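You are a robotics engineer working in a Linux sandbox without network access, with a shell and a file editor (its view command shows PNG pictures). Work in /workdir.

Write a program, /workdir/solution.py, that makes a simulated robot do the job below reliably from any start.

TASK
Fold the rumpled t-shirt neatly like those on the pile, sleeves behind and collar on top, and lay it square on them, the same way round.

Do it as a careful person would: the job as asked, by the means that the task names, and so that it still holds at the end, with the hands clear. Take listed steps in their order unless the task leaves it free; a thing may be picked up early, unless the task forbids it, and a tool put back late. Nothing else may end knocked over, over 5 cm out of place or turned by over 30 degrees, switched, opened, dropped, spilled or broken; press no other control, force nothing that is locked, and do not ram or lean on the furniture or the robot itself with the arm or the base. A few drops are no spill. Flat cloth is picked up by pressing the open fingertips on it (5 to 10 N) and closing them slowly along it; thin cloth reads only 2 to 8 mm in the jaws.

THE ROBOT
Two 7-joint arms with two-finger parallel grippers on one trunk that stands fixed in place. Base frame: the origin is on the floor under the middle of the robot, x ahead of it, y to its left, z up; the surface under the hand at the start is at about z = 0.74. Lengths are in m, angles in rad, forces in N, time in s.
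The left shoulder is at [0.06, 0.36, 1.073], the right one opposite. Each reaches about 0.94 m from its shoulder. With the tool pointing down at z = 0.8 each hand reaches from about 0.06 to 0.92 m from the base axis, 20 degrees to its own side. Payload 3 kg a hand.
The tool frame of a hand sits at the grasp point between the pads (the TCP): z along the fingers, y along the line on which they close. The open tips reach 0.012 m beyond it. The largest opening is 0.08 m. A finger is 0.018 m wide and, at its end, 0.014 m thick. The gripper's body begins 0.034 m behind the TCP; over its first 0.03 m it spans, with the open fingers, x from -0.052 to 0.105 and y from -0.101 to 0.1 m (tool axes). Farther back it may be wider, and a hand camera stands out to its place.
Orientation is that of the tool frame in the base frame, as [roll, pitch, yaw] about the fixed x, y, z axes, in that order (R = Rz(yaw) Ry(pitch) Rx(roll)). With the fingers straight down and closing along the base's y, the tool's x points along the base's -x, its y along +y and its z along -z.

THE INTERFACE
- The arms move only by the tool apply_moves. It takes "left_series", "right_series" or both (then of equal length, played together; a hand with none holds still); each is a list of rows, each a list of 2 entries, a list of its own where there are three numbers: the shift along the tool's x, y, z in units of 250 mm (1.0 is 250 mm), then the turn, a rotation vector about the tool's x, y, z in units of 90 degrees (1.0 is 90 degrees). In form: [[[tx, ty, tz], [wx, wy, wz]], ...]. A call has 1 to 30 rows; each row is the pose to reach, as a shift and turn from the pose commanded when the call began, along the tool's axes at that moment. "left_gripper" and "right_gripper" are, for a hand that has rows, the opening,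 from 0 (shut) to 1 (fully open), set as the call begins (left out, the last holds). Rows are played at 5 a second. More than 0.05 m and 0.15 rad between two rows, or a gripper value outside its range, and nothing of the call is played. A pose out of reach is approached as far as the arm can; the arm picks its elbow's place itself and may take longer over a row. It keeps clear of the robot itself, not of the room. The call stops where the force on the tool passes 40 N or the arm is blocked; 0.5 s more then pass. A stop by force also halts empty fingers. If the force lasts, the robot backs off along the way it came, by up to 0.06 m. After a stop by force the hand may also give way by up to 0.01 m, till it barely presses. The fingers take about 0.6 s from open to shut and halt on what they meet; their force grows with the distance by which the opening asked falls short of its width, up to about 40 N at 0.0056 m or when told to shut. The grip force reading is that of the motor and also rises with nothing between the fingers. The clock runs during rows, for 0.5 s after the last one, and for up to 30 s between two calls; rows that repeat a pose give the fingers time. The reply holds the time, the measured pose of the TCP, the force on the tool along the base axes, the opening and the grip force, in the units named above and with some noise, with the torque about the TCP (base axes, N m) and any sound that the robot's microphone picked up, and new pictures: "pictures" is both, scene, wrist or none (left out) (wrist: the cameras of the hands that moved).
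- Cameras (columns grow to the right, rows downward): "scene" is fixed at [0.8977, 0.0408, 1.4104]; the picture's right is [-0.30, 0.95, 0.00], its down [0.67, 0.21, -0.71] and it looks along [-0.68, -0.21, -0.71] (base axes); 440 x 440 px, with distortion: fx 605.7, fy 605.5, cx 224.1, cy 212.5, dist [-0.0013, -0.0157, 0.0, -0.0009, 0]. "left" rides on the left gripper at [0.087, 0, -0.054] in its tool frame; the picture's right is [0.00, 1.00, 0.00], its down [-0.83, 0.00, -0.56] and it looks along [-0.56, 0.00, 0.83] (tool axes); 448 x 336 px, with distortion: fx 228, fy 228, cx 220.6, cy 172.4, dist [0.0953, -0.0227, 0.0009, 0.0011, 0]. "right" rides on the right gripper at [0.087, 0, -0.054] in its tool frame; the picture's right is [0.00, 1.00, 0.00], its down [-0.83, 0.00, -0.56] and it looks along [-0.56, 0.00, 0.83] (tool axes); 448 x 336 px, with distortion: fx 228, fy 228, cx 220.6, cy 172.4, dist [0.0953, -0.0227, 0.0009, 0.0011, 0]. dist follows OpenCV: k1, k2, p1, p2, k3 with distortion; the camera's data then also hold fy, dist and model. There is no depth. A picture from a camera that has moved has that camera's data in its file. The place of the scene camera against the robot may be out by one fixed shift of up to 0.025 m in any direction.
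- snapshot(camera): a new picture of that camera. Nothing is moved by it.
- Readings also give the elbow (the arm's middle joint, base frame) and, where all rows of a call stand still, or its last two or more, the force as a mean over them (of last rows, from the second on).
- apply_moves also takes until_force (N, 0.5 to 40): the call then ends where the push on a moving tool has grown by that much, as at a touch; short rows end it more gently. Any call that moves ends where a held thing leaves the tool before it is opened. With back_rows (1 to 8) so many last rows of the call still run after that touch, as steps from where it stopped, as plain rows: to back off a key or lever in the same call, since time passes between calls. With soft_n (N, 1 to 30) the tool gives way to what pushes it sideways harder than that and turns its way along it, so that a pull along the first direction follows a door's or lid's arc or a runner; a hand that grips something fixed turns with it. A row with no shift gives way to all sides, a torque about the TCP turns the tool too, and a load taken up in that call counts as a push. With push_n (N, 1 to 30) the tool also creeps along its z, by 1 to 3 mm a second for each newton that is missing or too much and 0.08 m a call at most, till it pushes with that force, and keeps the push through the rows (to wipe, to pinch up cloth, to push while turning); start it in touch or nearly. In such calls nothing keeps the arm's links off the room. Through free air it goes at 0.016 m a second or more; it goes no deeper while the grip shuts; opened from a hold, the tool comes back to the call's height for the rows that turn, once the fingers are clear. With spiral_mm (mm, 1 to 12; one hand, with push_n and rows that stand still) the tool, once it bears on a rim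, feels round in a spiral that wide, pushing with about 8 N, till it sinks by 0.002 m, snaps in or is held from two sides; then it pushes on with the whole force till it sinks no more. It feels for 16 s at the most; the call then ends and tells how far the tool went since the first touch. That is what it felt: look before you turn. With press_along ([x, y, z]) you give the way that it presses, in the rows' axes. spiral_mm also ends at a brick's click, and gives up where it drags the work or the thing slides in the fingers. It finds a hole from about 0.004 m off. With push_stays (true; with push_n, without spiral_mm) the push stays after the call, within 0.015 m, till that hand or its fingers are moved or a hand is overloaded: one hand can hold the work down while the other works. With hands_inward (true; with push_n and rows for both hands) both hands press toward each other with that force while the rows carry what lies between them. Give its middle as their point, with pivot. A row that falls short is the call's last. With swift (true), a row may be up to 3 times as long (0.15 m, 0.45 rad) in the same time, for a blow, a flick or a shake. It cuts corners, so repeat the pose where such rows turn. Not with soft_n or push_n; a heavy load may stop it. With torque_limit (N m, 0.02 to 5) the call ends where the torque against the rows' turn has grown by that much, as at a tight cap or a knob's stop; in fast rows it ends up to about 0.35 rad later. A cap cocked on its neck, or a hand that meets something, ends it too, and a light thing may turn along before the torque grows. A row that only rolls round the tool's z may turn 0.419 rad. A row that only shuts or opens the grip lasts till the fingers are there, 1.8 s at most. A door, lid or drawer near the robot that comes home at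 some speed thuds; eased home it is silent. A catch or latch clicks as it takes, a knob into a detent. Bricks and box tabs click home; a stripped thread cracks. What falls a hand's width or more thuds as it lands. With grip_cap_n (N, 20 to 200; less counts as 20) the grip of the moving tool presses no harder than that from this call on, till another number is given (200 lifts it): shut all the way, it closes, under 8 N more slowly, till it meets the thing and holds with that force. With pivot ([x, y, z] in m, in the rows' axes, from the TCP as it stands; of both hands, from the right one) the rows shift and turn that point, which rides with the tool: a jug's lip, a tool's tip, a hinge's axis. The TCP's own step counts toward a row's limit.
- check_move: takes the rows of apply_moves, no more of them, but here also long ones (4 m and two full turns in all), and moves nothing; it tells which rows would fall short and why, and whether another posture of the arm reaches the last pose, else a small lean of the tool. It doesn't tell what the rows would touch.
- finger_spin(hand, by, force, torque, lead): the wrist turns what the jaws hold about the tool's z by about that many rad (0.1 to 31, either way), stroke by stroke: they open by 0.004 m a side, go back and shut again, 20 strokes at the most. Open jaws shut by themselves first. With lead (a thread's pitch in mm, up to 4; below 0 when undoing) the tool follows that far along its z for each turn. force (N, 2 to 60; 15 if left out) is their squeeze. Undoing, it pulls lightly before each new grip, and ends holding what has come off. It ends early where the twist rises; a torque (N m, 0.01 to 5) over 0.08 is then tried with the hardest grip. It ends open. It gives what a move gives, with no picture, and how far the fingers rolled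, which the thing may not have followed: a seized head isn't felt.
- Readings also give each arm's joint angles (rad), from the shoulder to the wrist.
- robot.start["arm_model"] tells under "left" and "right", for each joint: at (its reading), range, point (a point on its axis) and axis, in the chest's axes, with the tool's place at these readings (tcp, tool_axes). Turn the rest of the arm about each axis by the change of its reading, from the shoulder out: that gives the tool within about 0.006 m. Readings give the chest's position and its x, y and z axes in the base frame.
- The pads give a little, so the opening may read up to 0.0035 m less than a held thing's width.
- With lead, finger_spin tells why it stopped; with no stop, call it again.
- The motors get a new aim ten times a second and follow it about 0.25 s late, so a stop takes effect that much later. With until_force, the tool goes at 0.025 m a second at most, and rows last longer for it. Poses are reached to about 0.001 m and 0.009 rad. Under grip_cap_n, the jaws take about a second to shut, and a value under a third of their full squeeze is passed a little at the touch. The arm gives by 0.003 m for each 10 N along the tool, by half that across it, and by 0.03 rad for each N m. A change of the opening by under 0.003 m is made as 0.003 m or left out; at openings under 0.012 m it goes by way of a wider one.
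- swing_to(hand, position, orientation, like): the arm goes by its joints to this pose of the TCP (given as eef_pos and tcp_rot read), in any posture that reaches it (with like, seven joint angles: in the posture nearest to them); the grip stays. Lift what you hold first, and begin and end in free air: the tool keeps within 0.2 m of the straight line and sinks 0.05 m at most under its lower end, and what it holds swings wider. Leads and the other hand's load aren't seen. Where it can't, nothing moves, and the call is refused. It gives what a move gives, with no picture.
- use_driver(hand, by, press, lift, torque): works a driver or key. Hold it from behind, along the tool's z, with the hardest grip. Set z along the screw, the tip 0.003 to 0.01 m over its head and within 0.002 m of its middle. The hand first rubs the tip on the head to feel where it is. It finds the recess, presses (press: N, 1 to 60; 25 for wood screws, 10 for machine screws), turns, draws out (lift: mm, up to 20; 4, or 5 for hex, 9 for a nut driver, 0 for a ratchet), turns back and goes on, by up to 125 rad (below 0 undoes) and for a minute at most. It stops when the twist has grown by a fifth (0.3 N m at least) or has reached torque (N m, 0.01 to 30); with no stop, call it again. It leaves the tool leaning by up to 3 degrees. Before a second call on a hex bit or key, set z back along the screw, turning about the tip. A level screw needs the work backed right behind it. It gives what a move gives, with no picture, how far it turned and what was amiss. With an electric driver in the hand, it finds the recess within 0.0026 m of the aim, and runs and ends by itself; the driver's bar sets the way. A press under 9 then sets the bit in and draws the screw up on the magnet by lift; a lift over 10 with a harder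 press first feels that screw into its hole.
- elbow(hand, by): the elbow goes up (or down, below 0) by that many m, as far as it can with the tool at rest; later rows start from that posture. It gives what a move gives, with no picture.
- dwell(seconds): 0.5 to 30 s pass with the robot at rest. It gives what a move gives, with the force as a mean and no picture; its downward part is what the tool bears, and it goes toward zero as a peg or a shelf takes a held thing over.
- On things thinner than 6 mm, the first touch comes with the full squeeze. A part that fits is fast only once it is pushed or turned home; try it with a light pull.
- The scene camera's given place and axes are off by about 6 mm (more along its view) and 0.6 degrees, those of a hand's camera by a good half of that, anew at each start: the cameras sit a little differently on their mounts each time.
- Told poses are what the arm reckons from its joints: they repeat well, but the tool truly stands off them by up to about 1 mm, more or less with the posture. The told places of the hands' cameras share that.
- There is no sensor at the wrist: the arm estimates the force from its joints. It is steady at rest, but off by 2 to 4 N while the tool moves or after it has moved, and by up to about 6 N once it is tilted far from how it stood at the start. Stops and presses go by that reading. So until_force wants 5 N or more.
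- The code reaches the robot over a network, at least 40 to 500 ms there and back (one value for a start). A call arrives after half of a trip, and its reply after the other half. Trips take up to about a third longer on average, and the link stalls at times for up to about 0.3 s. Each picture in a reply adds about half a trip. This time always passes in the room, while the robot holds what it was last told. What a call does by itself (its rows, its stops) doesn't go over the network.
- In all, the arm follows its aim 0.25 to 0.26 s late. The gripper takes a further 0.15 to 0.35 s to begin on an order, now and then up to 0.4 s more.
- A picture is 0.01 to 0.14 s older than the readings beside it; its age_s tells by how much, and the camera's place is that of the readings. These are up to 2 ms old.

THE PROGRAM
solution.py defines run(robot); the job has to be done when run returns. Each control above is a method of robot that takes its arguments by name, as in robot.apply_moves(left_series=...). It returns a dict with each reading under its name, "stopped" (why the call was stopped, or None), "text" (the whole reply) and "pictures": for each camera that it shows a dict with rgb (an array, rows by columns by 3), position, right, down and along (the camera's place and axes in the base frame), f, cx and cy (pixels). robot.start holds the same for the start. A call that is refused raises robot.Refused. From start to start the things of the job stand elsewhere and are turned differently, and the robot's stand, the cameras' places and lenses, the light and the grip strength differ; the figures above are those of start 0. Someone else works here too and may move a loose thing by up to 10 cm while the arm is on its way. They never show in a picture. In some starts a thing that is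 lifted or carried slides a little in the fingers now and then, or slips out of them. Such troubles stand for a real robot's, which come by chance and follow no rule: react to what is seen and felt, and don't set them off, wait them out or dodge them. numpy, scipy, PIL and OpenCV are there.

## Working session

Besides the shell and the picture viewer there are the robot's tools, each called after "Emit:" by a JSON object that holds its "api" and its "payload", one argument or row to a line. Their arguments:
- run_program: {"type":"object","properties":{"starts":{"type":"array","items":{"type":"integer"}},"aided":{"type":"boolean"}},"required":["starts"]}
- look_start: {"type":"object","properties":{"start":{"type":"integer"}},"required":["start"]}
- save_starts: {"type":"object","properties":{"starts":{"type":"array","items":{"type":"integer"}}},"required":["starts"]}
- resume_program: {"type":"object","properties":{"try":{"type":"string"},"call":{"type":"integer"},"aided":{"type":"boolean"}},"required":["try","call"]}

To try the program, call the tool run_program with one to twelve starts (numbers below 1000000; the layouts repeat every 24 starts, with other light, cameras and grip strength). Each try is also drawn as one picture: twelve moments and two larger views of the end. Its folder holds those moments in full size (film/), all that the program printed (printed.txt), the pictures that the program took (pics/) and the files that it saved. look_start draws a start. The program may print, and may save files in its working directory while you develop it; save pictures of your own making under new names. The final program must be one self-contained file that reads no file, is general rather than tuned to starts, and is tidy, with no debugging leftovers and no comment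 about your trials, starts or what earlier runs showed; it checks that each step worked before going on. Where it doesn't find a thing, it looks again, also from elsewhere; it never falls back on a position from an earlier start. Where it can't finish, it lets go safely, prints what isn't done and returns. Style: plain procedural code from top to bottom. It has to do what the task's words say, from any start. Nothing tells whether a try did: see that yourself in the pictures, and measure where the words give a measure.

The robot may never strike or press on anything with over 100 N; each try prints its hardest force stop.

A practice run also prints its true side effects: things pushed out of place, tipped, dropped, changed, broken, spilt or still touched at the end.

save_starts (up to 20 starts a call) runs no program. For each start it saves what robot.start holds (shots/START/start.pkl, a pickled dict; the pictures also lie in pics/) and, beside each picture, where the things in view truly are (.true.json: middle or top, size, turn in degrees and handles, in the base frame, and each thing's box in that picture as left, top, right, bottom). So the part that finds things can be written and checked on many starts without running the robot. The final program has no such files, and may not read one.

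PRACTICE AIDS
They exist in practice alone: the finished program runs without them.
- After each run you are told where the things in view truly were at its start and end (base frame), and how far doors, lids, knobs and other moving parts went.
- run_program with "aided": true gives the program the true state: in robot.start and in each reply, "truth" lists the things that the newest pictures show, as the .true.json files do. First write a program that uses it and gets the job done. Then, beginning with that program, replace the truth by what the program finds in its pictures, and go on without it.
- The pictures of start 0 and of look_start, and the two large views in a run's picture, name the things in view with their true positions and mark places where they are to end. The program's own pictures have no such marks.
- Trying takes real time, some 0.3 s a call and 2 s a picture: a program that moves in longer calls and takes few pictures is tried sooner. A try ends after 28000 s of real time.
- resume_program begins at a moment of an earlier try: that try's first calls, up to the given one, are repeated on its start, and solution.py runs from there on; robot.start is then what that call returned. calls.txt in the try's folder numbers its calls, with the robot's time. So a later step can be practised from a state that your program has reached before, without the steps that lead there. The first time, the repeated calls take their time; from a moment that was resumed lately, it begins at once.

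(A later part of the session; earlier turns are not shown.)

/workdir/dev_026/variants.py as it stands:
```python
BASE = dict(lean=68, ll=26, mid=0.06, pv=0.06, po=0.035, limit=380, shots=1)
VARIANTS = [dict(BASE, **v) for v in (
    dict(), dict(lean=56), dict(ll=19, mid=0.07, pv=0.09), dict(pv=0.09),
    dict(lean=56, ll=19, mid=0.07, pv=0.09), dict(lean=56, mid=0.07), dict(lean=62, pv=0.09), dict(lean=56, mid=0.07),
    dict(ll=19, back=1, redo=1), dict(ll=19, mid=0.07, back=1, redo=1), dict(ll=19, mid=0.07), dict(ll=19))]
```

```bash
cd /workdir; sed -n 1,420p dev/p3_steps.py
```

```text
# ---------------------------------------------------------------- looking round

SLANT = 16                     # the shirt is laid out with its collar this far to the left, so that the left arm passes the right hand


def pile_shape(pic, z):
    """Middle, collar heading, width and length of the pile's outline at that height, and the middle of its print."""
    top = map_of(pic, z)
    mask = dyed(top)
    found = [c for c in outlines(patches(mask)) if "pile" not in S or np.linalg.norm(c.mean(0) - S["pile"]["middle"]) < 0.2]
    prints = [cv2.erode(raster(c).astype(np.uint8), np.ones((7, 7))).astype(bool) & ~mask for c in found]
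    if not found or max(p.sum() for p in prints) < 200:
        raise Trouble("the pile is not in view")
    best = int(np.argmax([p.sum() for p in prints]))
    printed = GRID[prints[best]].mean(0)
    middle, size, angle = cv2.minAreaRect(found[best].astype(np.float32))
    angle += 90 * (size[1] > size[0])
    angle += 180 * (along(angle) @ (printed - middle) > 0)
    return dict(middle=np.array(middle), angle=wrap(angle), width=min(size), length=max(size), printed=printed,
                print_area=prints[best].sum() * RES ** 2, outline=found[best])


def view_pile(tag=""):
    travel({"left": parking("left"), "right": view_pose(S["pile"]["middle"], 0.45, 4)})
    return picture("right", tag)


def measure_pile(pic):
    top = S["pile"]["top"]
    S["pile"] = dict(pile_shape(pic, top - 0.008), top=top)
    S["pile"]["printed"], S["pile"]["print_area"] = (pile_shape(pic, top)[key] for key in ("printed", "print_area"))
    log("pile", {k: np.round(v, 4).tolist() for k, v in S["pile"].items() if k != "outline"})  #DEV


def survey():
    """Finds the table's height and near edge, the pile, and a place to work."""
    for xy in ([0.58, -0.15], [0.6, -0.45], [0.7, 0.0]):
        travel({"left": parking("left"), "right": view_pose(xy, 0.56, 14)})
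        first = picture("right", "survey")
        try:
            middle = pile_shape(first, S["table"] + 0.05)["middle"]
            break
        except Trouble:
            continue
    else:
        raise Trouble("the pile was not found")
    top = map_of(first, S["table"])
    grey = cv2.GaussianBlur(top.astype(np.float32).mean(-1), (0, 0), 1.5)
    col, row = to_px(middle + [0, 0.2]).astype(int)
    strip = np.median(grey[row:, col - 40:col + 40], axis=1)
    S["near"] = X1 - (row + np.argmax(strip < 0.6 * np.median(strip[:60]))) * RES
    room = cv2.distanceTransform((~dyed(top)).astype(np.uint8), cv2.DIST_L2, 5) * RES
    bare = GRID[(room > 0.13) & (GRID[..., 0] > max(0.34, S["near"] + 0.04)) & (GRID[..., 1] > middle[1])]
    spot = bare[np.argmin(np.linalg.norm(bare - middle - [-0.15, 0.25], axis=1))]
    S["table"] = height_at(spot, S["table"])
    S["pile"] = dict(middle=middle)
    second = view_pile("pile")
    seen = [pile_shape(pic, S["table"])["printed"] for pic in (first, second)]
    a, b = [(pic["position"][:2] - s) / (pic["position"][2] - S["table"]) for pic, s in zip((first, second), seen)]
    height = (seen[1] - seen[0]) @ (a - b) / ((a - b) @ (a - b))
    S["pile"]["top"] = height_at(pile_shape(second, S["table"] + height)["middle"], S["table"] + height + 0.005)
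    measure_pile(second)
    S["aside"] = max(0.02, pile_side() + 0.25)
    S["bench"] = np.array([*([max(S["near"] + 0.04, 0.365), S["aside"]] + LENGTH * along(SLANT)), SLANT])
    S["shirt"] = place(S["bench"], [0, 0.24])
    log("table", S["table"], "near", S["near"], "bench", S["bench"])  #DEV


def pile_frame():
    pile = S["pile"]
    return np.array([*(pile["middle"] + along(pile["angle"]) * (FOLDED - pile["length"] / 2)), pile["angle"]])


def pile_box(margin):
    w, l = S["pile"]["width"] / 2 + margin, FOLDED + margin
    return place(pile_frame(), [[-w, -margin], [w, -margin], [w, l], [-w, l]])


def pile_side():
    """The y of the pile's left side."""
    return pile_box(0.0)[:, 1].max()


def look(hand, xy, tag="", also=None):
    """The shirt on the table: its outline, where its print shows, and whether the picture cuts it off."""
    travel({**(also or {}), hand: view_pose(xy, 0.56, 14)})
    pic = picture(hand, tag)
    eye, box = pic["position"], pile_box(0.016)
    shadow = eye[:2] + (box - eye[:2]) * (eye[2] - S["table"]) / (eye[2] - S["pile"]["top"])
    top = map_of(pic, S["table"] + 0.004)
    mask = dyed(top) & ~raster(cv2.convexHull(np.vstack([box, shadow]).astype(np.float32))[:, 0])
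    found = outlines(bridged(top, patches(mask)))
    if not found:
        raise Trouble("the shirt is not in view")
    cloth = raster(found[0]).astype(np.uint8)
    bright = top.sum(-1) > np.median(top[cloth > 0].sum(-1))
    return dict(outline=found[0], printed=(cv2.erode(cloth, np.ones((7, 7))) > 0) & ~mask & bright,
                cut=(top.sum(-1)[cv2.dilate(cloth, np.ones((7, 7))) > 0] == 0).sum() > 20)


def find_shirt(tag=""):
    """Looks for the shirt with both hands free, from several places if need be."""
    xy = S["shirt"]
    for shift in ([0.15, 0.3], [0.15, -0.4], [-0.1, 0.2], [0, 0]):
        hand = "left" if xy[1] > -0.15 else "right"
        try:
            view = look(hand, xy, tag, {OTHER[hand]: parking(OTHER[hand])})
        except Trouble:
            xy = place(S["bench"], [0, 0.24]) + shift
            continue
        xy = S["shirt"] = np.clip(view["outline"].mean(0), [0.45, -0.5], [0.85, 0.6])
        if not view["cut"]:
            return view
    S["pile"]["covered"] = True
    raise Trouble("the shirt was not found")


# ---------------------------------------------------------------- taking hold

def body(q, margin=0.0):
    """The corners of the gripper body's underside."""
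    x0, x1, y = -0.052 - margin, 0.105 + margin, 0.101 + margin
    return np.array([[x0, -y, -0.034], [x1, -y, -0.034], [x1, y, -0.034], [x0, y, -0.034]]) @ axes(q).T + q[:3]


def overlap(a, b):
    return cv2.intersectConvexConvex(a[:, :2].astype(np.float32), b[:, :2].astype(np.float32))[0] > 1e-6


def flat_pose(hand, xy, yaw):
    """A pose with both fingertips on the table."""
    return tip_pose(hand, xy, S["table"], yaw, about=along(yaw + 90))


def grasps(hand, xy, closing, turn=0.0):
    """Free poses at xy with their bodies; the best close nearest to that heading and leave the wrist room for the turn."""
    options = []
    for off in range(-180, 180, 10):
        q = flat_pose(hand, xy, closing + 90 + off)
        strain = max(abs(q[3] - easy_yaw(hand, xy)), abs(q[3] + turn - easy_yaw(hand, xy)))
        room = body(q, 0.008)
        if (in_reach(hand, q) and abs(q[3] - easy_yaw(hand, xy)) < 150 and body(q)[:, 2].min() > S["table"] + 0.008
                and not overlap(room, pile_box(0.0))):
            options.append((min(abs(off), 180 - abs(off)) ** 2 / 30 + 0.8 * lean_of(q) + 0.1 * strain + 10 * max(0, strain - 135), q, room))
    return options


def cheapest(options):
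    return min(options, key=lambda option: option[0])[1] if options else None


def grasp_pose(hand, xy, closing, avoid=None):
    return cheapest([o for o in grasps(hand, xy, closing) if avoid is None or not overlap(o[2], body(avoid, 0.008))])


def grasp_pair(left, right, turn):
    lefts, rights = grasps("left", *left, turn), grasps("right", *right, turn)
    return cheapest([(a[0] + b[0], {"left": a[1], "right": b[1]}) for a in lefts for b in rights if not overlap(a[2], b[2])])


def shut(hands):
    """Closes the pressed fingertips along the cloth; those that stand on the bare table would jam, and are eased off it."""
    on_cloth = [hand for hand in hands if at(hand)[2] > S["table"] + TIP + 0.0012]
    if on_cloth:
        play({hand: [at(hand)] * 2 for hand in on_cloth}, {hand: 0 for hand in on_cloth}, push_n=7)
    if on_cloth != hands or S["now"]["stopped"] or min(S["now"][hand + "_grasp_force"] for hand in hands) < 5:
        for ease in (0.0026, 0.0012, 0.0012):
            if play({hand: [raised(at(hand), 0.0012 if hand in on_cloth else ease)] * 6 for hand in hands}, {hand: 0 for hand in hands}):
                break


def pinch(poses, opening=0.04, clear=0.014):
    """Presses the open fingertips on the cloth and closes them along it."""
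    hands = sorted(poses, key=lambda hand: SIDE[hand] * at(hand)[1])
    swing_all({hand: raised(poses[hand], 0.2) for hand in hands})
    if len(hands) == 2 and np.linalg.norm((poses["left"] - poses["right"])[:2]) < 0.15:
        through([{hand: raised(poses[hand], 0.09) for hand in hands}])
        drop_elbow("right")
    for _ in range(2):
        through([{hand: raised(backed(poses[hand], clear), up) for hand in hands} for up in (0.035, 0)],
                grip={hand: opening / 0.08 for hand in hands})
        press(hands)
        shut(hands)
        hands = [hand for hand in hands if not holds(hand)]
        if not hands:
            return
    raise Trouble("the fingers caught no cloth")


def let_go(hands, opening=0.04):
    move({hand: raised(at(hand), 0.10) for hand in hands}, grip={hand: opening / 0.08 for hand in hands}, wait=5)


def tip_of(outline, way, inset=0.015):
    """A spot just inside the outline's farthest point that way, and the heading across that tip."""
    p = outline[np.argmax(outline @ way)]
    inward = unit(unit(outline[np.linalg.norm(outline - p, axis=1) < 0.04].mean(0) - p) - way)
    return p + inset * inward, heading(inward) + 90


# ---------------------------------------------------------------- opening the shirt out

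def draw_out(hand):
    """Lifts the held shirt clear and lays it out in a line towards the hand's own side."""
    s, z = SIDE[hand], S["table"]
    x, y, yaw = max(0.5, S["near"] + 0.24), max(0.0, pile_side() + 0.33), -70 * s
    move({hand: [raised(at(hand), 0.15), pose([x, y - 0.08 * s], z + 0.56, yaw), pose([x, y - 0.15 * s], z + 0.50, yaw),
                 pose([x, y + 0.24 * s], z + 0.06, yaw)], OTHER[hand]: [above_things(OTHER[hand]), parking(OTHER[hand])]})


def lay(end, way, depth, widest):
    """Lifts the shirt by both hands, draws it taut and lays it down trailing, with the hands going that way to end."""
    left, right = at("left"), at("right")
    middle, span = (left + right)[:2] / 2, np.linalg.norm((left - right)[:2])
    angle, final = 90 + wrap(heading(left - right) - 90), 90 + wrap(2 * way) / 2
    yaws = {hand: at(hand)[3] - angle for hand in HANDS}

    def pair(centre, up, angle, span):
        poses = {}
        for hand in HANDS:
            xy = centre + SIDE[hand] * along(angle) * span / 2
            easy = easy_yaw(hand, xy)
            poses[hand] = tip_pose(hand, xy, S["table"] + up, np.clip(yaws[hand] + angle, easy - 135, easy + 135))
        return poses

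    for back in np.arange(depth + 0.05, 0.2, -0.01):
        start = end - back * along(way)
        if all(in_reach(hand, q) and lean_of(q) < 50 for hand, q in pair(start, depth + 0.04, final, max(span, widest)).items()):
            break
    through([pair(middle + (start - middle) * t, 0.12 + (depth - 0.08) * min(1, 1.5 * t), angle + (final - angle) * t, span)
             for t in (0, 1 / 3, 2 / 3, 1)])
    if widest > span + 0.005:
        firm = all(S["now"][hand + "_grasp_force"] > 10 for hand in HANDS)
        go(pair(start, depth + 0.04, final, widest if firm else max(span, 0.9 * widest)), step=0.005, until_force=5)
        tips = [at(hand)[:3] + TIP * axes(at(hand))[:, 2] for hand in HANDS]
        span = max(span, np.linalg.norm(tips[0] - tips[1]) - 0.008)
    log("span", round(span, 3), "back", round(back, 2))  #DEV
    check_hold(HANDS)
    through([pair(end - along(way) * b, up, final, span) for b, up in ((back - 0.02, depth), (0.06, 0.05), (0, 0.015))])
    let_go(HANDS)
    S["shirt"] = end - along(way) * (0.45 * depth)


def untangle(hand, grasp, enough):
    """Takes the shirt by its farthest tip, hand over hand, till the hands are far enough apart on it; lays it out so."""
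    travel({OTHER[hand]: parking(OTHER[hand])})
    pinch({hand: grasp}, 0.045, 0.018)
    for count in range(7):
        draw_out(hand)
        check_hold([hand])
        held, other = at(hand)[:2], OTHER[hand]
        outline = look(other, held - [0, 0.39 * SIDE[hand]], "line")["outline"]
        far = outline[np.argmax(np.linalg.norm(outline - held, axis=1))]
        log("length", round(np.linalg.norm(far - held), 3))  #DEV
        grasp = grasp_pose(other, *tip_of(outline, unit(far - held)), avoid=at(hand))
        if grasp is None:
            raise Trouble("the other hand cannot get at the shirt")
        pinch({other: grasp}, 0.045)
        if np.linalg.norm(far - held) > (enough if count < 4 else 0.39) or count == 6:
            break
        let_go([hand])
        hand = other
    lay(np.array([max(0.42, S["near"] + 0.06), max(0.0, pile_side() + 0.36)]), 180, 0.32, 0.55)


def shows_print(view, fit):
    """Whether the chest shows print; with the collar towards the robot, the top may be folded over and does not count."""
    v = 0.06 if abs(fit["frame"][2]) < 130 else 0.16
    chest = raster(place(fit["frame"], [[-0.07, v], [0.07, v], [0.07, 0.21], [-0.07, 0.21]])) & raster(view["outline"])
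    return (view["printed"] & chest).sum() > 0.02 * chest.sum() + 20


def corner_spots(outline, frame):
    """Where to pinch, and along which heading, at those corners that the outline shows; by name and side of the pattern."""
    spots = {}
    for side, s in SIDE.items():
        uv = unplace(frame, outline) * [s, 1]
        gap = np.linalg.norm(uv - HALF[9], axis=1)
        if gap.min() < 0.08:
            near = uv[gap < gap.min() + 0.05]
            spots["hem", side] = place(frame, (near[np.argmax(near.sum(1))] - [0.027, 0.015]) * [s, 1]), frame[2] - s * 90
        gap = np.linalg.norm(uv - [0.15, 0.054], axis=1)
        if gap.min() < 0.05:
            spots["shoulders", side] = place(frame, (uv[np.argmin(gap)] - [0.007, -0.013]) * [s, 1]), frame[2] - s * 62
    return spots


def cuffs(view, fit, face_up, done):
    """The cuffs that can be made out, the plainest first, each with the hand of its own side."""
    outline = view["outline"]
    if fit["sure"]:
        tips = {side: tip_of(outline, along(fit["frame"][2] + 75 * s), 0.018) for side, s in SIDE.items()}
        gaps = {side: np.linalg.norm(tips[side][0] - place(fit["frame"], HALF[6] * [s, 1])) for side, s in SIDE.items()}
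        return [(side if face_up else OTHER[side], tips[side]) for side in sorted(HANDS, key=gaps.get) if gaps[side] < 0.09]
    if fit["cover"] < 0.38 or done[-1:] not in (["untangle"], ["turn"]):
        return []
    # Laid down by a hem corner and a shoulder, the shirt has one blunt end, whose far corner is a cuff.
    side = max(HANDS, key=lambda side: np.ptp(outline[SIDE[side] * outline[:, 1] > max(SIDE[side] * outline[:, 1]) - 0.06, 0]))
    face_up = view["printed"].sum() * RES ** 2 > 0.3 * S["pile"]["print_area"]
    return [(side if face_up else OTHER[side], tip_of(outline, along(56 * SIDE[side]), 0.015))]


def spread(view, fit, face_up, done):
    """One step towards a shirt that lies flat and face up on the bench; done lists the earlier steps."""
    outline, spots = view["outline"], corner_spots(view["outline"], fit["frame"])
    lays = {"shoulders": (place(S["bench"], [0, 0.07]), SLANT, 0.40, 0.31)}
    if S["bench"][0] < 0.845:                      # farther out, the arms are too short to lay it by the hem
        lays["hem"] = (place(S["bench"], [0, LENGTH - 0.015]), SLANT + 180, 0.42, 0.26)
    stuck = len(done) > 4 and not {"untangle", "turn", "fold"} & set(done[-4:])
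    second = done[-1:] if face_up else ["shoulders"]
    for name in sorted(lays, key=lambda name: name in second) if fit["sure"] and not stuck else ():
        # A shirt that lies face down with its hem far off is turned over by the same move.
        left, right = (spots.get((name, hand if face_up else OTHER[hand])) for hand in HANDS)
        if not left or not right or np.linalg.norm(left[0] - right[0]) < 0.2 or abs(wrap(heading(left[0] - right[0]) - 90)) > 75:
            continue
        poses = grasp_pair(left, right, wrap(90 + SLANT - heading(left[0] - right[0])))
        if poses:
            done.append(name)
            log("==", name)  #DEV
            pinch(poses)
            return lay(*lays[name])
    # Held by a cuff in the hand of its own side, and by the far hem corner in the other, the shirt comes to lie face up.
    starts = [("turn", *cuff) for cuff in cuffs(view, fit, face_up, done) if done[-3:] != ["turn"] * 3]
    for count in done.count("untangle") + np.arange(8):
        starts += [("untangle", hand, tip_of(outline, along(73 + 135 * count), 0.02)) for hand in (HANDS if count % 2 else HANDS[::-1])]
    for name, hand, spot in starts:
        grasp = grasp_pose(hand, *spot)
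        if grasp is not None:
            done.append(name)
            log("==", name, hand)  #DEV
            return untangle(hand, grasp, 0.38 if name == "turn" else 0.425)
    raise Trouble("no hand can get at the shirt")


# ---------------------------------------------------------------- folding

def flat_frame(view, fit):
    """The shirt's frame if it lies flat enough to be folded, else None."""
    if fit["cover"] < 0.8 or abs(wrap(fit["frame"][2] - SLANT)) > 13 or np.linalg.norm((fit["frame"] - S["bench"])[:2]) > 0.09:
        return None
    outline = view["outline"]
    neck, misfit = neck_of(outline, fit["frame"])
    uv = unplace(fit["frame"], outline)
    waist = place(fit["frame"], [np.mean([crossing(uv, 1, v).mean() for v in (0.32, 0.35, 0.38)]), 0.35])
    frame = np.array([*neck, heading(neck - waist)])
    uv = unplace(frame, outline)
    hem = np.array([crossing(uv, 0, u)[1] for u in (-0.09, 0, 0.09)])
    width = np.array([np.ptp(crossing(uv, 1, v)) for v in (0.25, 0.31, 0.38)])
    shoulders = np.array([crossing(uv, 0, u)[0] for u in (-0.1, 0.1)])
    printed = view["printed"].sum() * RES ** 2 / S["pile"]["print_area"]
    log("flat?", *(np.round(x, 3).tolist() for x in (frame, misfit, hem, width, shoulders, printed)), "print at", np.round(unplace(frame, GRID[view["printed"]].mean(0)), 3))  #DEV
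    good = (misfit < 0.007 and hem.min() > 0.393 and np.ptp(hem) < 0.028 and all(width > [0.28, 0.275, 0.25])
            and abs(shoulders - 0.026).max() < 0.018 and printed > 0.88)
    return frame if good else None


def fold_line(v):
    """How far from the middle the sides are folded; less at the hem, whose flaps spread when it is turned under."""
    return np.interp(v, [0.04, 0.41], V["line"])


def tuck(frame, outline, s, drag):
    """Lifts the shirt along the fold line on side s, so that the side and its sleeve hang down, and lays it back on them."""
    uv, (u0, u1) = unplace(frame, outline), s * fold_line([0, LENGTH])
    ends = place(frame, [[u0, crossing(uv, 0, u0)[0] + 0.022], [u1, crossing(uv, 0, u1)[1] - 0.02]])
    axis = heading(ends[0] - ends[1])
    pinch({"left": flat_pose("left", ends[0], axis + 180), "right": flat_pose("right", ends[1], axis)}, 0.036, 0.012)
    slack = 0.372 - np.linalg.norm(ends[0] - ends[1])
    out, taut = along(axis + 90 * s), np.clip(slack / 2, 0.004, 0.012) * along(axis)
    held = {hand: at(hand) + [*(SIDE[hand] * taut), 0, 0, 0, 0] for hand in HANDS}

    def path(*stages):
        return {hand: [q + [*(out * shift), up, 0, 0, 0] for shift, up in stages] for hand, q in held.items()}

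    go(path((-0.03, 0.06), (-0.09, 0.125), (-0.15, 0.16)), step=0.025)
    if not all(holds(hand) and at(hand)[2] > held[hand][2] + 0.11 for hand in HANDS):
        raise Trouble("the side was not lifted")
    move(path((-0.10, 0.115), (drag / 2 - 0.05, 0.06), (drag - 0.024, 0.025), (drag - 0.012, 0.008)), step=0.025)
    let_go(HANDS, 0.032)


STATIONS = np.arange(0.06, 0.40, 0.03)


def sides_of(outline, frame):
    """The right and the left edge (u) at each station down the shirt."""
    uv = unplace(frame, outline)
    return median_filter([crossing(uv, 1, v) for v in STATIONS], (3, 1), mode="nearest").T


def moved(frame, offsets, share=1.0):
    """The frame laid along a line that is given by its u at each station."""
    slope, offset = np.polyfit(STATIONS, offsets, 1)
    return np.array([*place(frame, [share * offset, 0]), frame[2] - np.degrees(slope)])


def fold_sides(frame, outline):
    """Folds both sides behind; gives the strip's frame and outline."""
    tuck(moved(frame, 0 * STATIONS - 0.004), outline, -1, 0.02)
    outline = find_shirt("side")["outline"]
    frame = np.array([*neck_of(outline, frame)[0], frame[2]])
    stray = sides_of(outline, frame)[0] + fold_line(STATIONS) + 0.002
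    log("edge", np.round(stray, 3).tolist(), np.round(frame, 3).tolist())  #DEV
    if np.ptp(stray) > 0.035 or abs(stray[0]) > 0.02:
        raise Trouble("the first side did not fold straight")
    frame = moved(frame, stray, 0.4)
    tuck(frame, outline, 1, 0.008)
    view = find_shirt("side")
    outline = view["outline"]
    neck, misfit = neck_of(outline, frame)
    frame = np.array([*neck, frame[2]])
    frame = moved(frame, sides_of(outline, frame).mean(0))
    edges, uv, off_centre = sides_of(outline, frame), unplace(frame, outline), unplace(frame, neck)[0]
    log("strip", np.round(frame, 3).tolist(), "neck off", round(off_centre, 3), "misfit", round(misfit, 4), "v", np.round([uv[:, 1].min(), uv[:, 1].max()], 3),  #DEV
        "print at", np.round(unplace(frame, GRID[view["printed"]].mean(0)), 3), round(view["printed"].sum() * RES ** 2 / S["pile"]["print_area"], 2), (edges * 1000).astype(int).tolist())  #DEV
    if abs(abs(edges) - fold_line(STATIONS) - 0.002).max() > 0.02 or abs(off_centre) > 0.02 or abs(uv[:, 1].max() - LENGTH) > 0.025:
        raise Trouble("the sides did not fold straight")
    return frame, outline
```

```bash
cd /workdir; sed -n '421,$p' dev/p3_steps.py; cat dev/p9_dev.py; cat dev/build.py; cat dev/variants.py
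```

```text
def lay_on_pile(frame, outline):
    """Lifts the strip by its middle, so that it hangs in two, and lays it on the pile with the collar's half on top."""
    measure_pile(view_pile("pile"))
    pile, top, fold = pile_frame(), S["pile"]["top"], FOLDED - 0.004
    frame = np.array([*place(frame, [crossing(unplace(frame, outline), 1, fold).mean(), 0]), frame[2]])
    outward, level = 34 * along(heading(pile[:2] - shoulder("left")[:2]) - 90), -26 * along(pile[2])
    apart = -26 * along(frame[2])

    # The hands pinch well inside the edges, where they hold the folded sides shut, and lean apart to make room.
    def pair(frame, v, z, left_lean, right_lean=22):
        left = tip_pose("left", place(frame, [0.04, v]), z, frame[2] - 90, left_lean)
        left[3] -= V["tw"] * max(0, lean_of(left) - 34)        # keeps the pinched fold level when the hand leans far
        return {"left": left, "right": tip_pose("right", place(frame, [-0.03, v]), z, frame[2] + 90, right_lean * along(frame[2]))}

    def farthest(lean):
        """How near to the pile's far edge the left hand gets without leaning more than that."""
        poses = ((v, pair(pile, v, top + 0.205, outward)["left"]) for v in np.arange(0.004, 0.14, 0.002))
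        return next((v for v, q in poses if in_reach("left", q) and lean_of(q) < lean), 0.14)

    first, last = farthest(55), FOLDED - 0.02
    pinch(pair(frame, fold, S["table"], apart, 27), V["mid"], 0.02)
    through([pair(frame, fold - on, S["table"] + up, apart, 27)
             for on, up in ((0, 0.015), (0.10, 0.135), (0.16, 0.245), (0.12, 0.325))], step=0.025)
    check_hold(HANDS)
    S["pile"]["covered"] = True
    if first < 0.04:
        through([pair(pile, first + 0.004, top + 0.25, outward)], step=0.025, hold=3)
        check_hold(HANDS)
        path = [(first, 0.205, outward)]
    else:
        # The left arm is too short for the far edge, so a swing sends the hanging ends ahead of the hands.
        first, last, path = farthest(V["lean"]), last - 0.006, []
        swung = {hand: [q + [*(-back * along(pile[2])), up, 0, 0, 0]
                        for back, up in ((0.12, 0.055), (0.06, 0.05), (0, 0.045), (0, -0.015), (0.015, -0.04))]
                 for hand, q in pair(pile, first, top + 0.205, outward).items()}
        move({hand: rows[0] for hand, rows in swung.items()}, step=0.025, hold=5)
        check_hold(HANDS)
        if not play({hand: rows[1:] for hand, rows in swung.items()}, swift=True):
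            raise Trouble("the swing was stopped")
    log("first", first)  #DEV
    path += [((first + last) / 2, 0.107, outward), (last - 0.017, 0.036, level), (last, 0.02, level)]
    through([pair(pile, v, top + up, lean) for v, up, lean in path], step=0.025)
    let_go(HANDS, 0.036)


def creased_area(pic, z, outline, off):
    """How much of the folded shirt's plain top, outside the collar and the print, shows the shading of creases."""
    top = map_of(pic, z)
    collar = place(pile_frame(), off + [[-0.072, -0.05], [0.072, -0.05], [0.072, 0.045], [0, 0.075], [-0.072, 0.045]])
    plain = (shrunk(raster(outline) & dyed(top), 0.008) & ~raster(collar)).astype(np.float32)
    shade = top[..., 1:].astype(np.float32).sum(-1) * plain
    fine, broad = (cv2.GaussianBlur(shade, (0, 0), s) / (cv2.GaussianBlur(plain, (0, 0), s) + 1e-6) for s in (1, 4))
    return (plain * (abs(fine - broad) > 0.05 * broad)).sum() * RES ** 2


def lies_square():
    """Whether the shirt lies smooth and square on the pile, with its print over the print below."""
    pic, pile = view_pile("end"), S["pile"]
    z = pile["top"] + 0.02
    outline, seen = pile_shape(pic, z)["outline"], pile_shape(pic, z + 0.008)
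    uv = unplace(pile_frame(), outline)
    off = unplace(pile_frame(), seen["printed"]) - unplace(pile_frame(), pile["printed"]) + [0, 0.02]
    shown, creased = seen["print_area"] / pile["print_area"], creased_area(pic, z, outline, off)
    log("end uv", np.round(uv.min(0), 3), np.round(uv.max(0), 3), "print off", np.round(off, 3), round(shown, 2), "creased", round(creased / RES ** 2))  #DEV
    return (abs(uv[:, 0]).max() < 0.11 and np.ptp(uv[:, 0]) < 0.208 and -0.015 < uv[:, 1].min() and abs(uv[:, 1].max() - FOLDED) < 0.016
            and abs(off[0]) < 0.017 and abs(off[1]) < 0.02 and shown > 0.875 and creased < 0.0017)


def clear_pile():
    """Takes the shirt off the pile again, if it is felt to lie there."""
    pile = S["pile"]
    travel({"left": parking("left"), "right": above_things("right")})
    if height_at(pile["middle"], pile["top"] + 0.03) > pile["top"] + 0.003:
        pinch({"right": tip_pose("right", pile["middle"], pile["top"] + 0.01, 0)}, 0.05, 0.035)
        move({"right": raised(at("right"), 0.42)})
        draw_out("right")
        check_hold(["right"])
        let_go(["right"])
        S["shirt"] = at("right")[:2] + [0, 0.18]
    pile["covered"] = False


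def set_down():
    """Gets the shirt out of the hands and onto the table after a step has gone wrong."""
    holding = sorted((hand for hand in HANDS if holds(hand) and at(hand)[2] > S["table"] + 0.07), key=lambda hand: -at(hand)[2])
    try:
        if holding:
            play({OTHER[holding[0]]: [at(OTHER[holding[0]])] * 4}, {OTHER[holding[0]]: 1})
            travel({OTHER[holding[0]]: parking(OTHER[holding[0]])})
            draw_out(holding[0])
    except Trouble:
        pass
    go({hand: above_things(hand) for hand in HANDS}, grip={hand: 0.5 for hand in HANDS}, wait=5)


def job():
    """Spreads, folds and piles the shirt; it begins again where a step fails or the result is not neat."""
    survey()
    done = []
    while len(done) < 60 and S["now"]["clock"] < V["limit"]:
        try:
            if S["pile"].get("covered"):
                clear_pile()
            view = find_shirt("laid")
            fit = fit_pattern(view["outline"])
            face_up = shows_print(view, fit)
            log("fit", *(np.round(fit[k], 3) for k in ("frame", "score", "outside", "cover")), "up" if face_up else "down")  #DEV
            frame = flat_frame(view, fit) if face_up else None
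            if frame is None:
                spread(view, fit, face_up, done)
                continue
            done.append("fold")
            log("== fold")  #DEV
            lay_on_pile(*fold_sides(frame, view["outline"]))
            if lies_square():
                log("== accepted")  #DEV
                return True
            log("== rejected")  #DEV
            done.append("untidy")
            if done.count("untidy") == 3:
                break
        except Trouble as trouble:
            log("TROUBLE", trouble)  #DEV
            print("Trying again:", trouble)
            done.append("trouble")
            set_down()
    return False


def run(robot):
    S.update(robot=robot, now=robot.start, table=0.74, aside=0.0)
    S["aim"] = {hand: measured(hand) for hand in HANDS}
    dev_begin(robot)  #DEV
    try:
        finished = job()
    except (Trouble, robot.Refused) as trouble:
        log("FATAL", trouble)  #DEV
        print(trouble)
        finished = False
    except Exception:  #DEV
        import traceback; log(traceback.format_exc()); finished = False  #DEV
    for hand in HANDS:
        go({hand: [above_things(hand), parking(hand)]}, grip={hand: 1})
    print("The shirt lies folded on the pile." if finished else "Not done: the shirt does not lie neatly folded on the pile.")


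import time, pickle
V = {}
def log(*a):
    with open("log.txt", "a") as f: print(*a, file=f)
def dev_begin(robot):
    S["t0"] = time.time(); S["n"] = 0; S["calls"] = 0
    k = int(abs(robot.start["left_eef_pos"][0]) * 1e4)
    key = START_KEYS.get(tuple(np.round(robot.start["left_eef_pos"], 3)), k)
    V.update(VARIANTS[key % len(VARIANTS)]); log("variant", V)
def note(rows, i, arrived, options):
    import inspect
    S["calls"] += 1
    r = S["now"]; who = [f.function for f in inspect.stack()[2:6] if f.function not in ("go", "move", "<module>", "run")][:2]
    s = f"#{S['calls']} {'<'.join(who)} t={r['clock']:.1f}/{time.time()-S['t0']:.0f}"
    for h in rows:
        s += f" | {h[0]} {np.round(measured(h)[:3],3).tolist()} {np.round(measured(h)[3:]).astype(int).tolist()} F{r[h+'_ft_force']} w={r[h+'_width']} g={r[h+'_grasp_force']} j{np.round(r[h+'_joint angles'],1).tolist()}"
    if not arrived and "until_force" not in options:
        s += f" SHORT {r['stopped']} want " + str({h: np.round(p[i:i+30][-1], 3).tolist() for h, p in rows.items()}) + " :: " + r["text"].split("clock")[0][:400].replace("\n", " ") + str([r[h + "_joint angles"] for h in HANDS])
    elif "until_force" in options: s += " touched" if r["stopped"] else " free"
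    log(s)
def keep(reply, cam, tag):
    S["n"] += 1; S["calls"] += 1
    name = f"{S['n']:02d}_{tag}_{cam[0]}"
    pic = reply["pictures"][cam]
    pickle.dump({"pic": pic, "truth": reply.get("truth"), "S": {k: v for k, v in S.items() if k not in ("robot", "now")}}, open(name + ".pkl", "wb"))
    log(f"#{S['calls']} pic", name)
def shot(hands, tag):
    if V.get("shots"):
        for h in hands: picture(h, tag)
import sys, pickle, numpy as np, glob
starts=[int(s) for s in sys.argv[1].split(',')] if len(sys.argv)>1 and sys.argv[1] else []
keys={}
for i,s in enumerate(starts):
    try: keys[tuple(float(x) for x in np.round(pickle.load(open(f'/workdir/shots/{s}/start.pkl','rb'))['left_eef_pos'],3))]=i
    except FileNotFoundError: pass
src=''.join(open(f).read() for f in sorted(glob.glob('/workdir/dev/p[0-9]_*.py')))
src+=f"\nSTART_KEYS = {keys!r}\n"+open('/workdir/dev/variants.py').read()
for x in sys.argv[2:]: src+=open(f'/workdir/dev/{x}.py').read()
open('/workdir/solution.py','w').write(src)
compile(src,'solution.py','exec')
BASE = dict(lean=64, mid=0.06, tw=0.8, line=[0.080, 0.079], limit=430, shots=0)
VARIANTS = [dict(BASE, **v) for v in (
    dict(), dict(mid=0.07), dict(), dict(mid=0.07),
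    dict(tw=0, mid=0.07), dict(tw=0), dict(mid=0.07), dict(tw=0),
    dict(mid=0.07), dict(), dict(mid=0.07), dict())]
```

```bash
cd /workdir; cat dev/x_far.py; cat dev/far.py; cat dev/mock.py; ls runs | tail -50; nproc; free -g
```

```text
def lay_far(frame):
    pile, top, fold = pile_frame(), S["pile"]["top"], FOLDED - 0.004
    spots = {"left": E["ul"], "right": E["ur"]}

    def pair(frame, v, z, left_lean, right_lean):
        leans = {"left": left_lean, "right": right_lean * along(frame[2])}
        return {hand: tip_pose(hand, place(frame, [spots[hand], v]), z, frame[2] - 90 * SIDE[hand], leans[hand]) for hand in HANDS}

    outward, level = 34 * along(heading(pile[:2] - shoulder("left")[:2]) - 90), -26 * along(pile[2])
    pile[:2] = place(pile, [E["shift"], 0])
    poses = ((v, pair(pile, v, top + 0.205, outward, 0)["left"]) for v in np.arange(0.004, 0.14, 0.002))
    first = next((v for v, q in poses if in_reach("left", q) and lean_of(q) < E["lean"]), 0.14)
    last = FOLDED - E.get("dl", 0.02)
    log("first", first)
    pinch(pair(frame, fold, S["table"], -E.get("ll", 26) * along(frame[2]), 27), E.get("mid", 0.06), 0.02)
    through([pair(frame, fold - on, S["table"] + up, -E.get("ll", 26) * along(frame[2]), 27)
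             for on, up in ((0, 0.015), (0.10, 0.135), (0.16, 0.245), (0.12, 0.325))], step=0.025)
    path = ((first, 0.205, outward), ((first + last) / 2, 0.107, outward), (last - 0.017, 0.036, level), (last, 0.02, level))
    if "path" in E:
        path = [(first + dv, up, outward) for dv, up in E["path"]] + list(path[2:])
    if "swing" in E:
        far = pair(pile, first, top + 0.205, outward, 22)
        def row(dv, up): return {h: q + [*(-dv * along(pile[2])), up - 0.205, 0, 0, 0] for h, q in far.items()}
        through([row(*E["swing"][0])], step=0.025, hold=5)
        rows = [row(*r) for r in E["swing"][1:]]
        play({h: [r[h] for r in rows] for h in HANDS}, swift=True)
        path = path[1:]
        picture('right', 'hang')
    else:
        through([pair(pile, first + 0.004, top + 0.25, outward, 22)], step=0.025, hold=3)
    through([pair(pile, v, top + up, lean, 22) for v, up, lean in path], step=0.025)
    let_go(HANDS, 0.036)


def job():
    d = pickle.load(open(E["pkl"], "rb")) if 0 else STATE
    S.update(d["S"]); log("exp", E)
    measure_pile(picture("right", "pile"))
    lay_far(d["frame"])
    on_pile()
    return True

def run(robot):
    S.update(robot=robot, now=robot.start, table=0.74, aside=0.0)
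    S["aim"] = {hand: measured(hand) for hand in HANDS}
    dev_begin(robot)
    try: job()
    except Exception:
        import traceback; log(traceback.format_exc())
"""far.py RUNDIR 'dict(...)': builds a placement experiment that resumes after the second pile picture"""
import sys,subprocess
d,e=sys.argv[1:3]; sys.argv=sys.argv[:1]
exec(open('/workdir/dev/lib.py').read())
f=sorted(glob.glob(f'/workdir/runs/{d}/*_side_*.pkl'))[-1]
view,dd=view_of(f); L=open(f'/workdir/runs/{d}/log.txt').read()
frame=np.array(eval(re.findall(r'^strip (\[.*?\])',L,re.M)[-1]))
frame=np.array([*place(frame,[crossing(unplace(frame,view['outline']),1,FOLDED-.004).mean(),0]),frame[2]])
subprocess.run(['python3','/workdir/dev/build.py','','x_far'])
st=dict(table=float(S['table']),near=float(S['near']),aside=float(S['aside']))
with open('/workdir/solution.py','a') as o:
    o.write(f"\nE = {e}\nSTATE = dict(frame=np.array({frame.tolist()}), S=dict({st}, pile=dict(middle=np.array({S['pile']['middle'].tolist()}), top={float(S['pile']['top'])})))\n")
print('call',re.findall(r'^#(\d+) pic \d+_pile',L,re.M)[1])
import sys, os, pickle, inspect, glob, numpy as np, cv2
os.makedirs('/workdir/tmp/mock',exist_ok=True); os.chdir('/workdir/tmp/mock')
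sys.path.insert(0,'/workdir/dev'); import kin
G={}; exec(open('/workdir/solution.py').read(),G)
from scipy.spatial.transform import Rotation as Rot
PILES={0:(.487,-.442),1:(.587,-.442),3:(.487,-.342),4:(.437,-.242),5:(.537,-.292),6:(.537,-.192),11:(.437,-.192),13:(.587,-.342),14:(.537,-.392),17:(.437,-.492),18:(.637,-.392)}
place,PAT,S=G['place'],G['PATTERN'],G['S']
PRINT=np.array([[-.05,.07],[.05,.07],[.05,.19],[-.05,.19]])
class Robot:
    class Refused(Exception): pass
    def __init__(s,k):
        s.start=pickle.load(open(f'/workdir/shots/{k}/start.pkl','rb')); s.pile=np.array(PILES[k]); s.t=0; s.msgs=[]
        s.p={h:np.array(s.start[h+'_eef_pos']) for h in G['HANDS']}; s.R={h:Rot.from_euler('xyz',s.start[h+'_tcp_rot']).as_matrix() for h in G['HANDS']}
        s.g={h:1 for h in G['HANDS']}; a=np.linspace(0,6.28,30); s.shirt=s.pile+[0.04,0.39]+0.11*np.c_[np.cos(a),np.sin(a)]; s.pr=None; s.onpile=False; s.lean=0
    def apply_moves(s,**k):
        who=[f.function for f in inspect.stack()[1:8]]; stopped=None; fz=0
        for h in G['HANDS']:
            if h+'_series' not in k: continue
            rows=k[h+'_series']; assert 1<=len(rows)<=30; n=len(rows); p0,R0=s.p[h],s.R[h]; s.g[h]=k.get(h+'_gripper',s.g[h]); assert 0<=s.g[h]<=1
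            for t,w in rows:
                p=p0+R0@np.array(t)*.25; R=R0@Rot.from_rotvec(np.array(w)*np.pi/2).as_matrix()
                if np.linalg.norm(p-s.p[h])>(.15 if k.get('swift') else .05) or Rot.from_matrix(s.R[h].T@R).magnitude()>.15: s.msgs.append(f'ROWLIMIT {who}')
                z=R[:,2]; c=p-.207*z-G['shoulder'](h); st=np.hypot(c@z,np.linalg.norm(c-(c@z)*z)-.088)
                if not .215<st<.719: s.msgs.append(f'REACH {h} {st:.3f} {np.round(p,2)} {[w for w in who if w not in ("play","go","move","through","job","run")][:2]}')
                floor=.815 if abs(p[:2]-s.pile).max()<.08 else .752
                if p[2]<floor: p[2]=floor; fz=6
                s.p[h],s.R[h]=p,R
        s.t+=n*.2+1
        g=kin.gaps(*[kin.ik(h,s.p[h],s.R[h]) for h in G['HANDS']])[0]
        if g[0]<(.135 if 'lay_on_pile' in who else .13): s.msgs.append(f'GAP {g} {[w for w in who if w not in ("play","go","move","through","job","run")][:3]}')
        r=dict(stopped=stopped,clock=s.t,text='')
        for h in G['HANDS']: r.update({h+'_eef_pos':s.p[h].tolist(),h+'_tcp_rot':Rot.from_matrix(s.R[h]).as_euler('xyz').tolist(),h+'_ft_force':[0,0,fz],h+'_width':max(.003,.08*s.g[h]),h+'_grasp_force':40,h+'_elbow':[0,0,0],h+'_joint angles':[0]})
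        L={f.function:f.frame.f_locals for f in inspect.stack()[1:9]}
        if 'draw_out' in who and 'untangle' in who:
            h=L['draw_out']['hand']; sd=G['SIDE'][h]; s.shirt=s.p[h][:2]+np.array([[0,0],[.06,-.3*sd],[0,-(.36 if h=='right' else .46)*sd],[-.06,-.3*sd]]); s.pr=None
        if 'let_go' in who:
            l,rr=s.p['left'][:2],s.p['right'][:2]
            def by(A,B,poly,pr):
                f=np.array([0,0,G['heading'](l-rr)-G['heading'](np.subtract(A,B))-90]); f[:2]=(l+rr)/2-place(f,(np.array(A)+B)/2)
                s.f=f; s.shirt=place(f,poly); s.pr=place(f,PRINT) if pr else None
            if 'lay' in who and 'untangle' in who:
                s.n=getattr(s,'n',0)+1; by([.145,.42],[-.23,.12],np.array([p for p in PAT if p[1]<.12+(.23+p[0])*.8+.03]),s.n>1)
            elif 'lay' in who:
                n=L['spread']['name']
                if n=='side': by([.225,.12],[.125,.417],PAT,True)
                elif n=='hem': by([.125,.417],[-.125,.417],PAT,True)
                else: by([.15,.07],[-.15,.07],PAT,True)
            elif 'tuck' in who:
                sd=L['tuck']['s']; uv=G['unplace'](s.f,s.shirt); uv=G['resample'](uv)[0]; uv[:,0]=sd*np.minimum(sd*uv[:,0],G['fold_line'](uv[:,1])+.002); s.f[:2]=place(s.f,[sd*L['tuck']['drag'],0]); s.shirt=place(s.f,uv); s.pr=place(s.f,PRINT)
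            elif 'lay_on_pile' in who: s.shirt=None; s.pr=None
        return r
    def swing_to(s,hand,position,orientation,like):
        s.p[hand]=np.array(position); s.R[hand]=Rot.from_euler('xyz',orientation).as_matrix(); s.t+=2.5
        return s.apply_moves(**{hand+'_series':[[[0,0,0],[0,0,0]]]})
    def elbow(s,hand,by): return s.apply_moves(**{hand+'_series':[[[0,0,0],[0,0,0]]]})
    def snapshot(s,camera):
        R=s.R[camera]; pic=dict(s.start['pictures'][camera]); pic.update(position=s.p[camera]+R@[.087,0,-.054],right=R@[0,1,0],down=R@[-.829,0,-.559],along=R@[-.559,0,.829],dist=[0]*5)
        im=np.full((336,448,3),50,np.uint8)
        def poly(xy,z,col):
            d=np.c_[xy,np.full(len(xy),z)]-pic['position']; w=np.maximum(d@pic['along'],.02)
            cv2.fillPoly(im,[np.round(np.c_[d@pic['right']/w*pic['f']+pic['cx'],d@pic['down']/w*pic['fy']+pic['cy']]).astype(np.int32)],col)
        poly(s.pile+[[-.23,-.18],[.47,-.18],[.47,1.2],[-.23,1.2]],.74,(200,200,200))
        if s.shirt is not None: poly(s.shirt,.744,(30,120,120))
        if s.pr is not None: poly(s.pr,.744,(230,230,220))
        pf=np.array([s.pile[0]+.1145,s.pile[1],0])
        poly(place(pf,[[-.09,.013],[.09,.013],[.09,.229],[-.09,.229]]),.795,(30,120,120)); poly(place(pf,PRINT),.8,(230,230,220))
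        pic['rgb']=im; return dict(pictures={camera:pic})
for k in (map(int,sys.argv[1].split(',')) if len(sys.argv)>1 else PILES):
    if os.path.exists('log.txt'): os.remove('log.txt')
    S.clear(); r=Robot(k); G['run'](r); L=open('log.txt').read().split('\n')
    print(k,'t',round(r.t),[l for l in L if l[:2]=='==' or l[:5] in('TROUB','FATAL','first','span ')]); print('   ',*list(dict.fromkeys(r.msgs))[:5],sep='\n    ') if r.msgs else 0
    if any('Traceback' in l for l in L): print('\n'.join(L[-12:]))
020_start4
020_start5
020_start6
021_start1
021_start17
021_start18
021_start6
022_start6
023_start6
024_start48
024_start49
024_start50
024_start51
024_start52
024_start53
024_start56
024_start57
024_start61
024_start62
024_start65
024_start66
026_start114
026_start71
026_start72
026_start73
026_start74
026_start78
026_start81
026_start89
026_start90
026_start95
026_start97
026_start98
027_start73
028_start73
029_start73
030_start73
031_start73
033_start102
033_start113
033_start119
033_start121
033_start122
033_start138
033_start143
033_start145
033_start146
033_start162
033_start85
033_start96
2
               total        used        free      shared  buff/cache   available
Mem:               3           0           3           0           0           3
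Swap:              0           0           0
```

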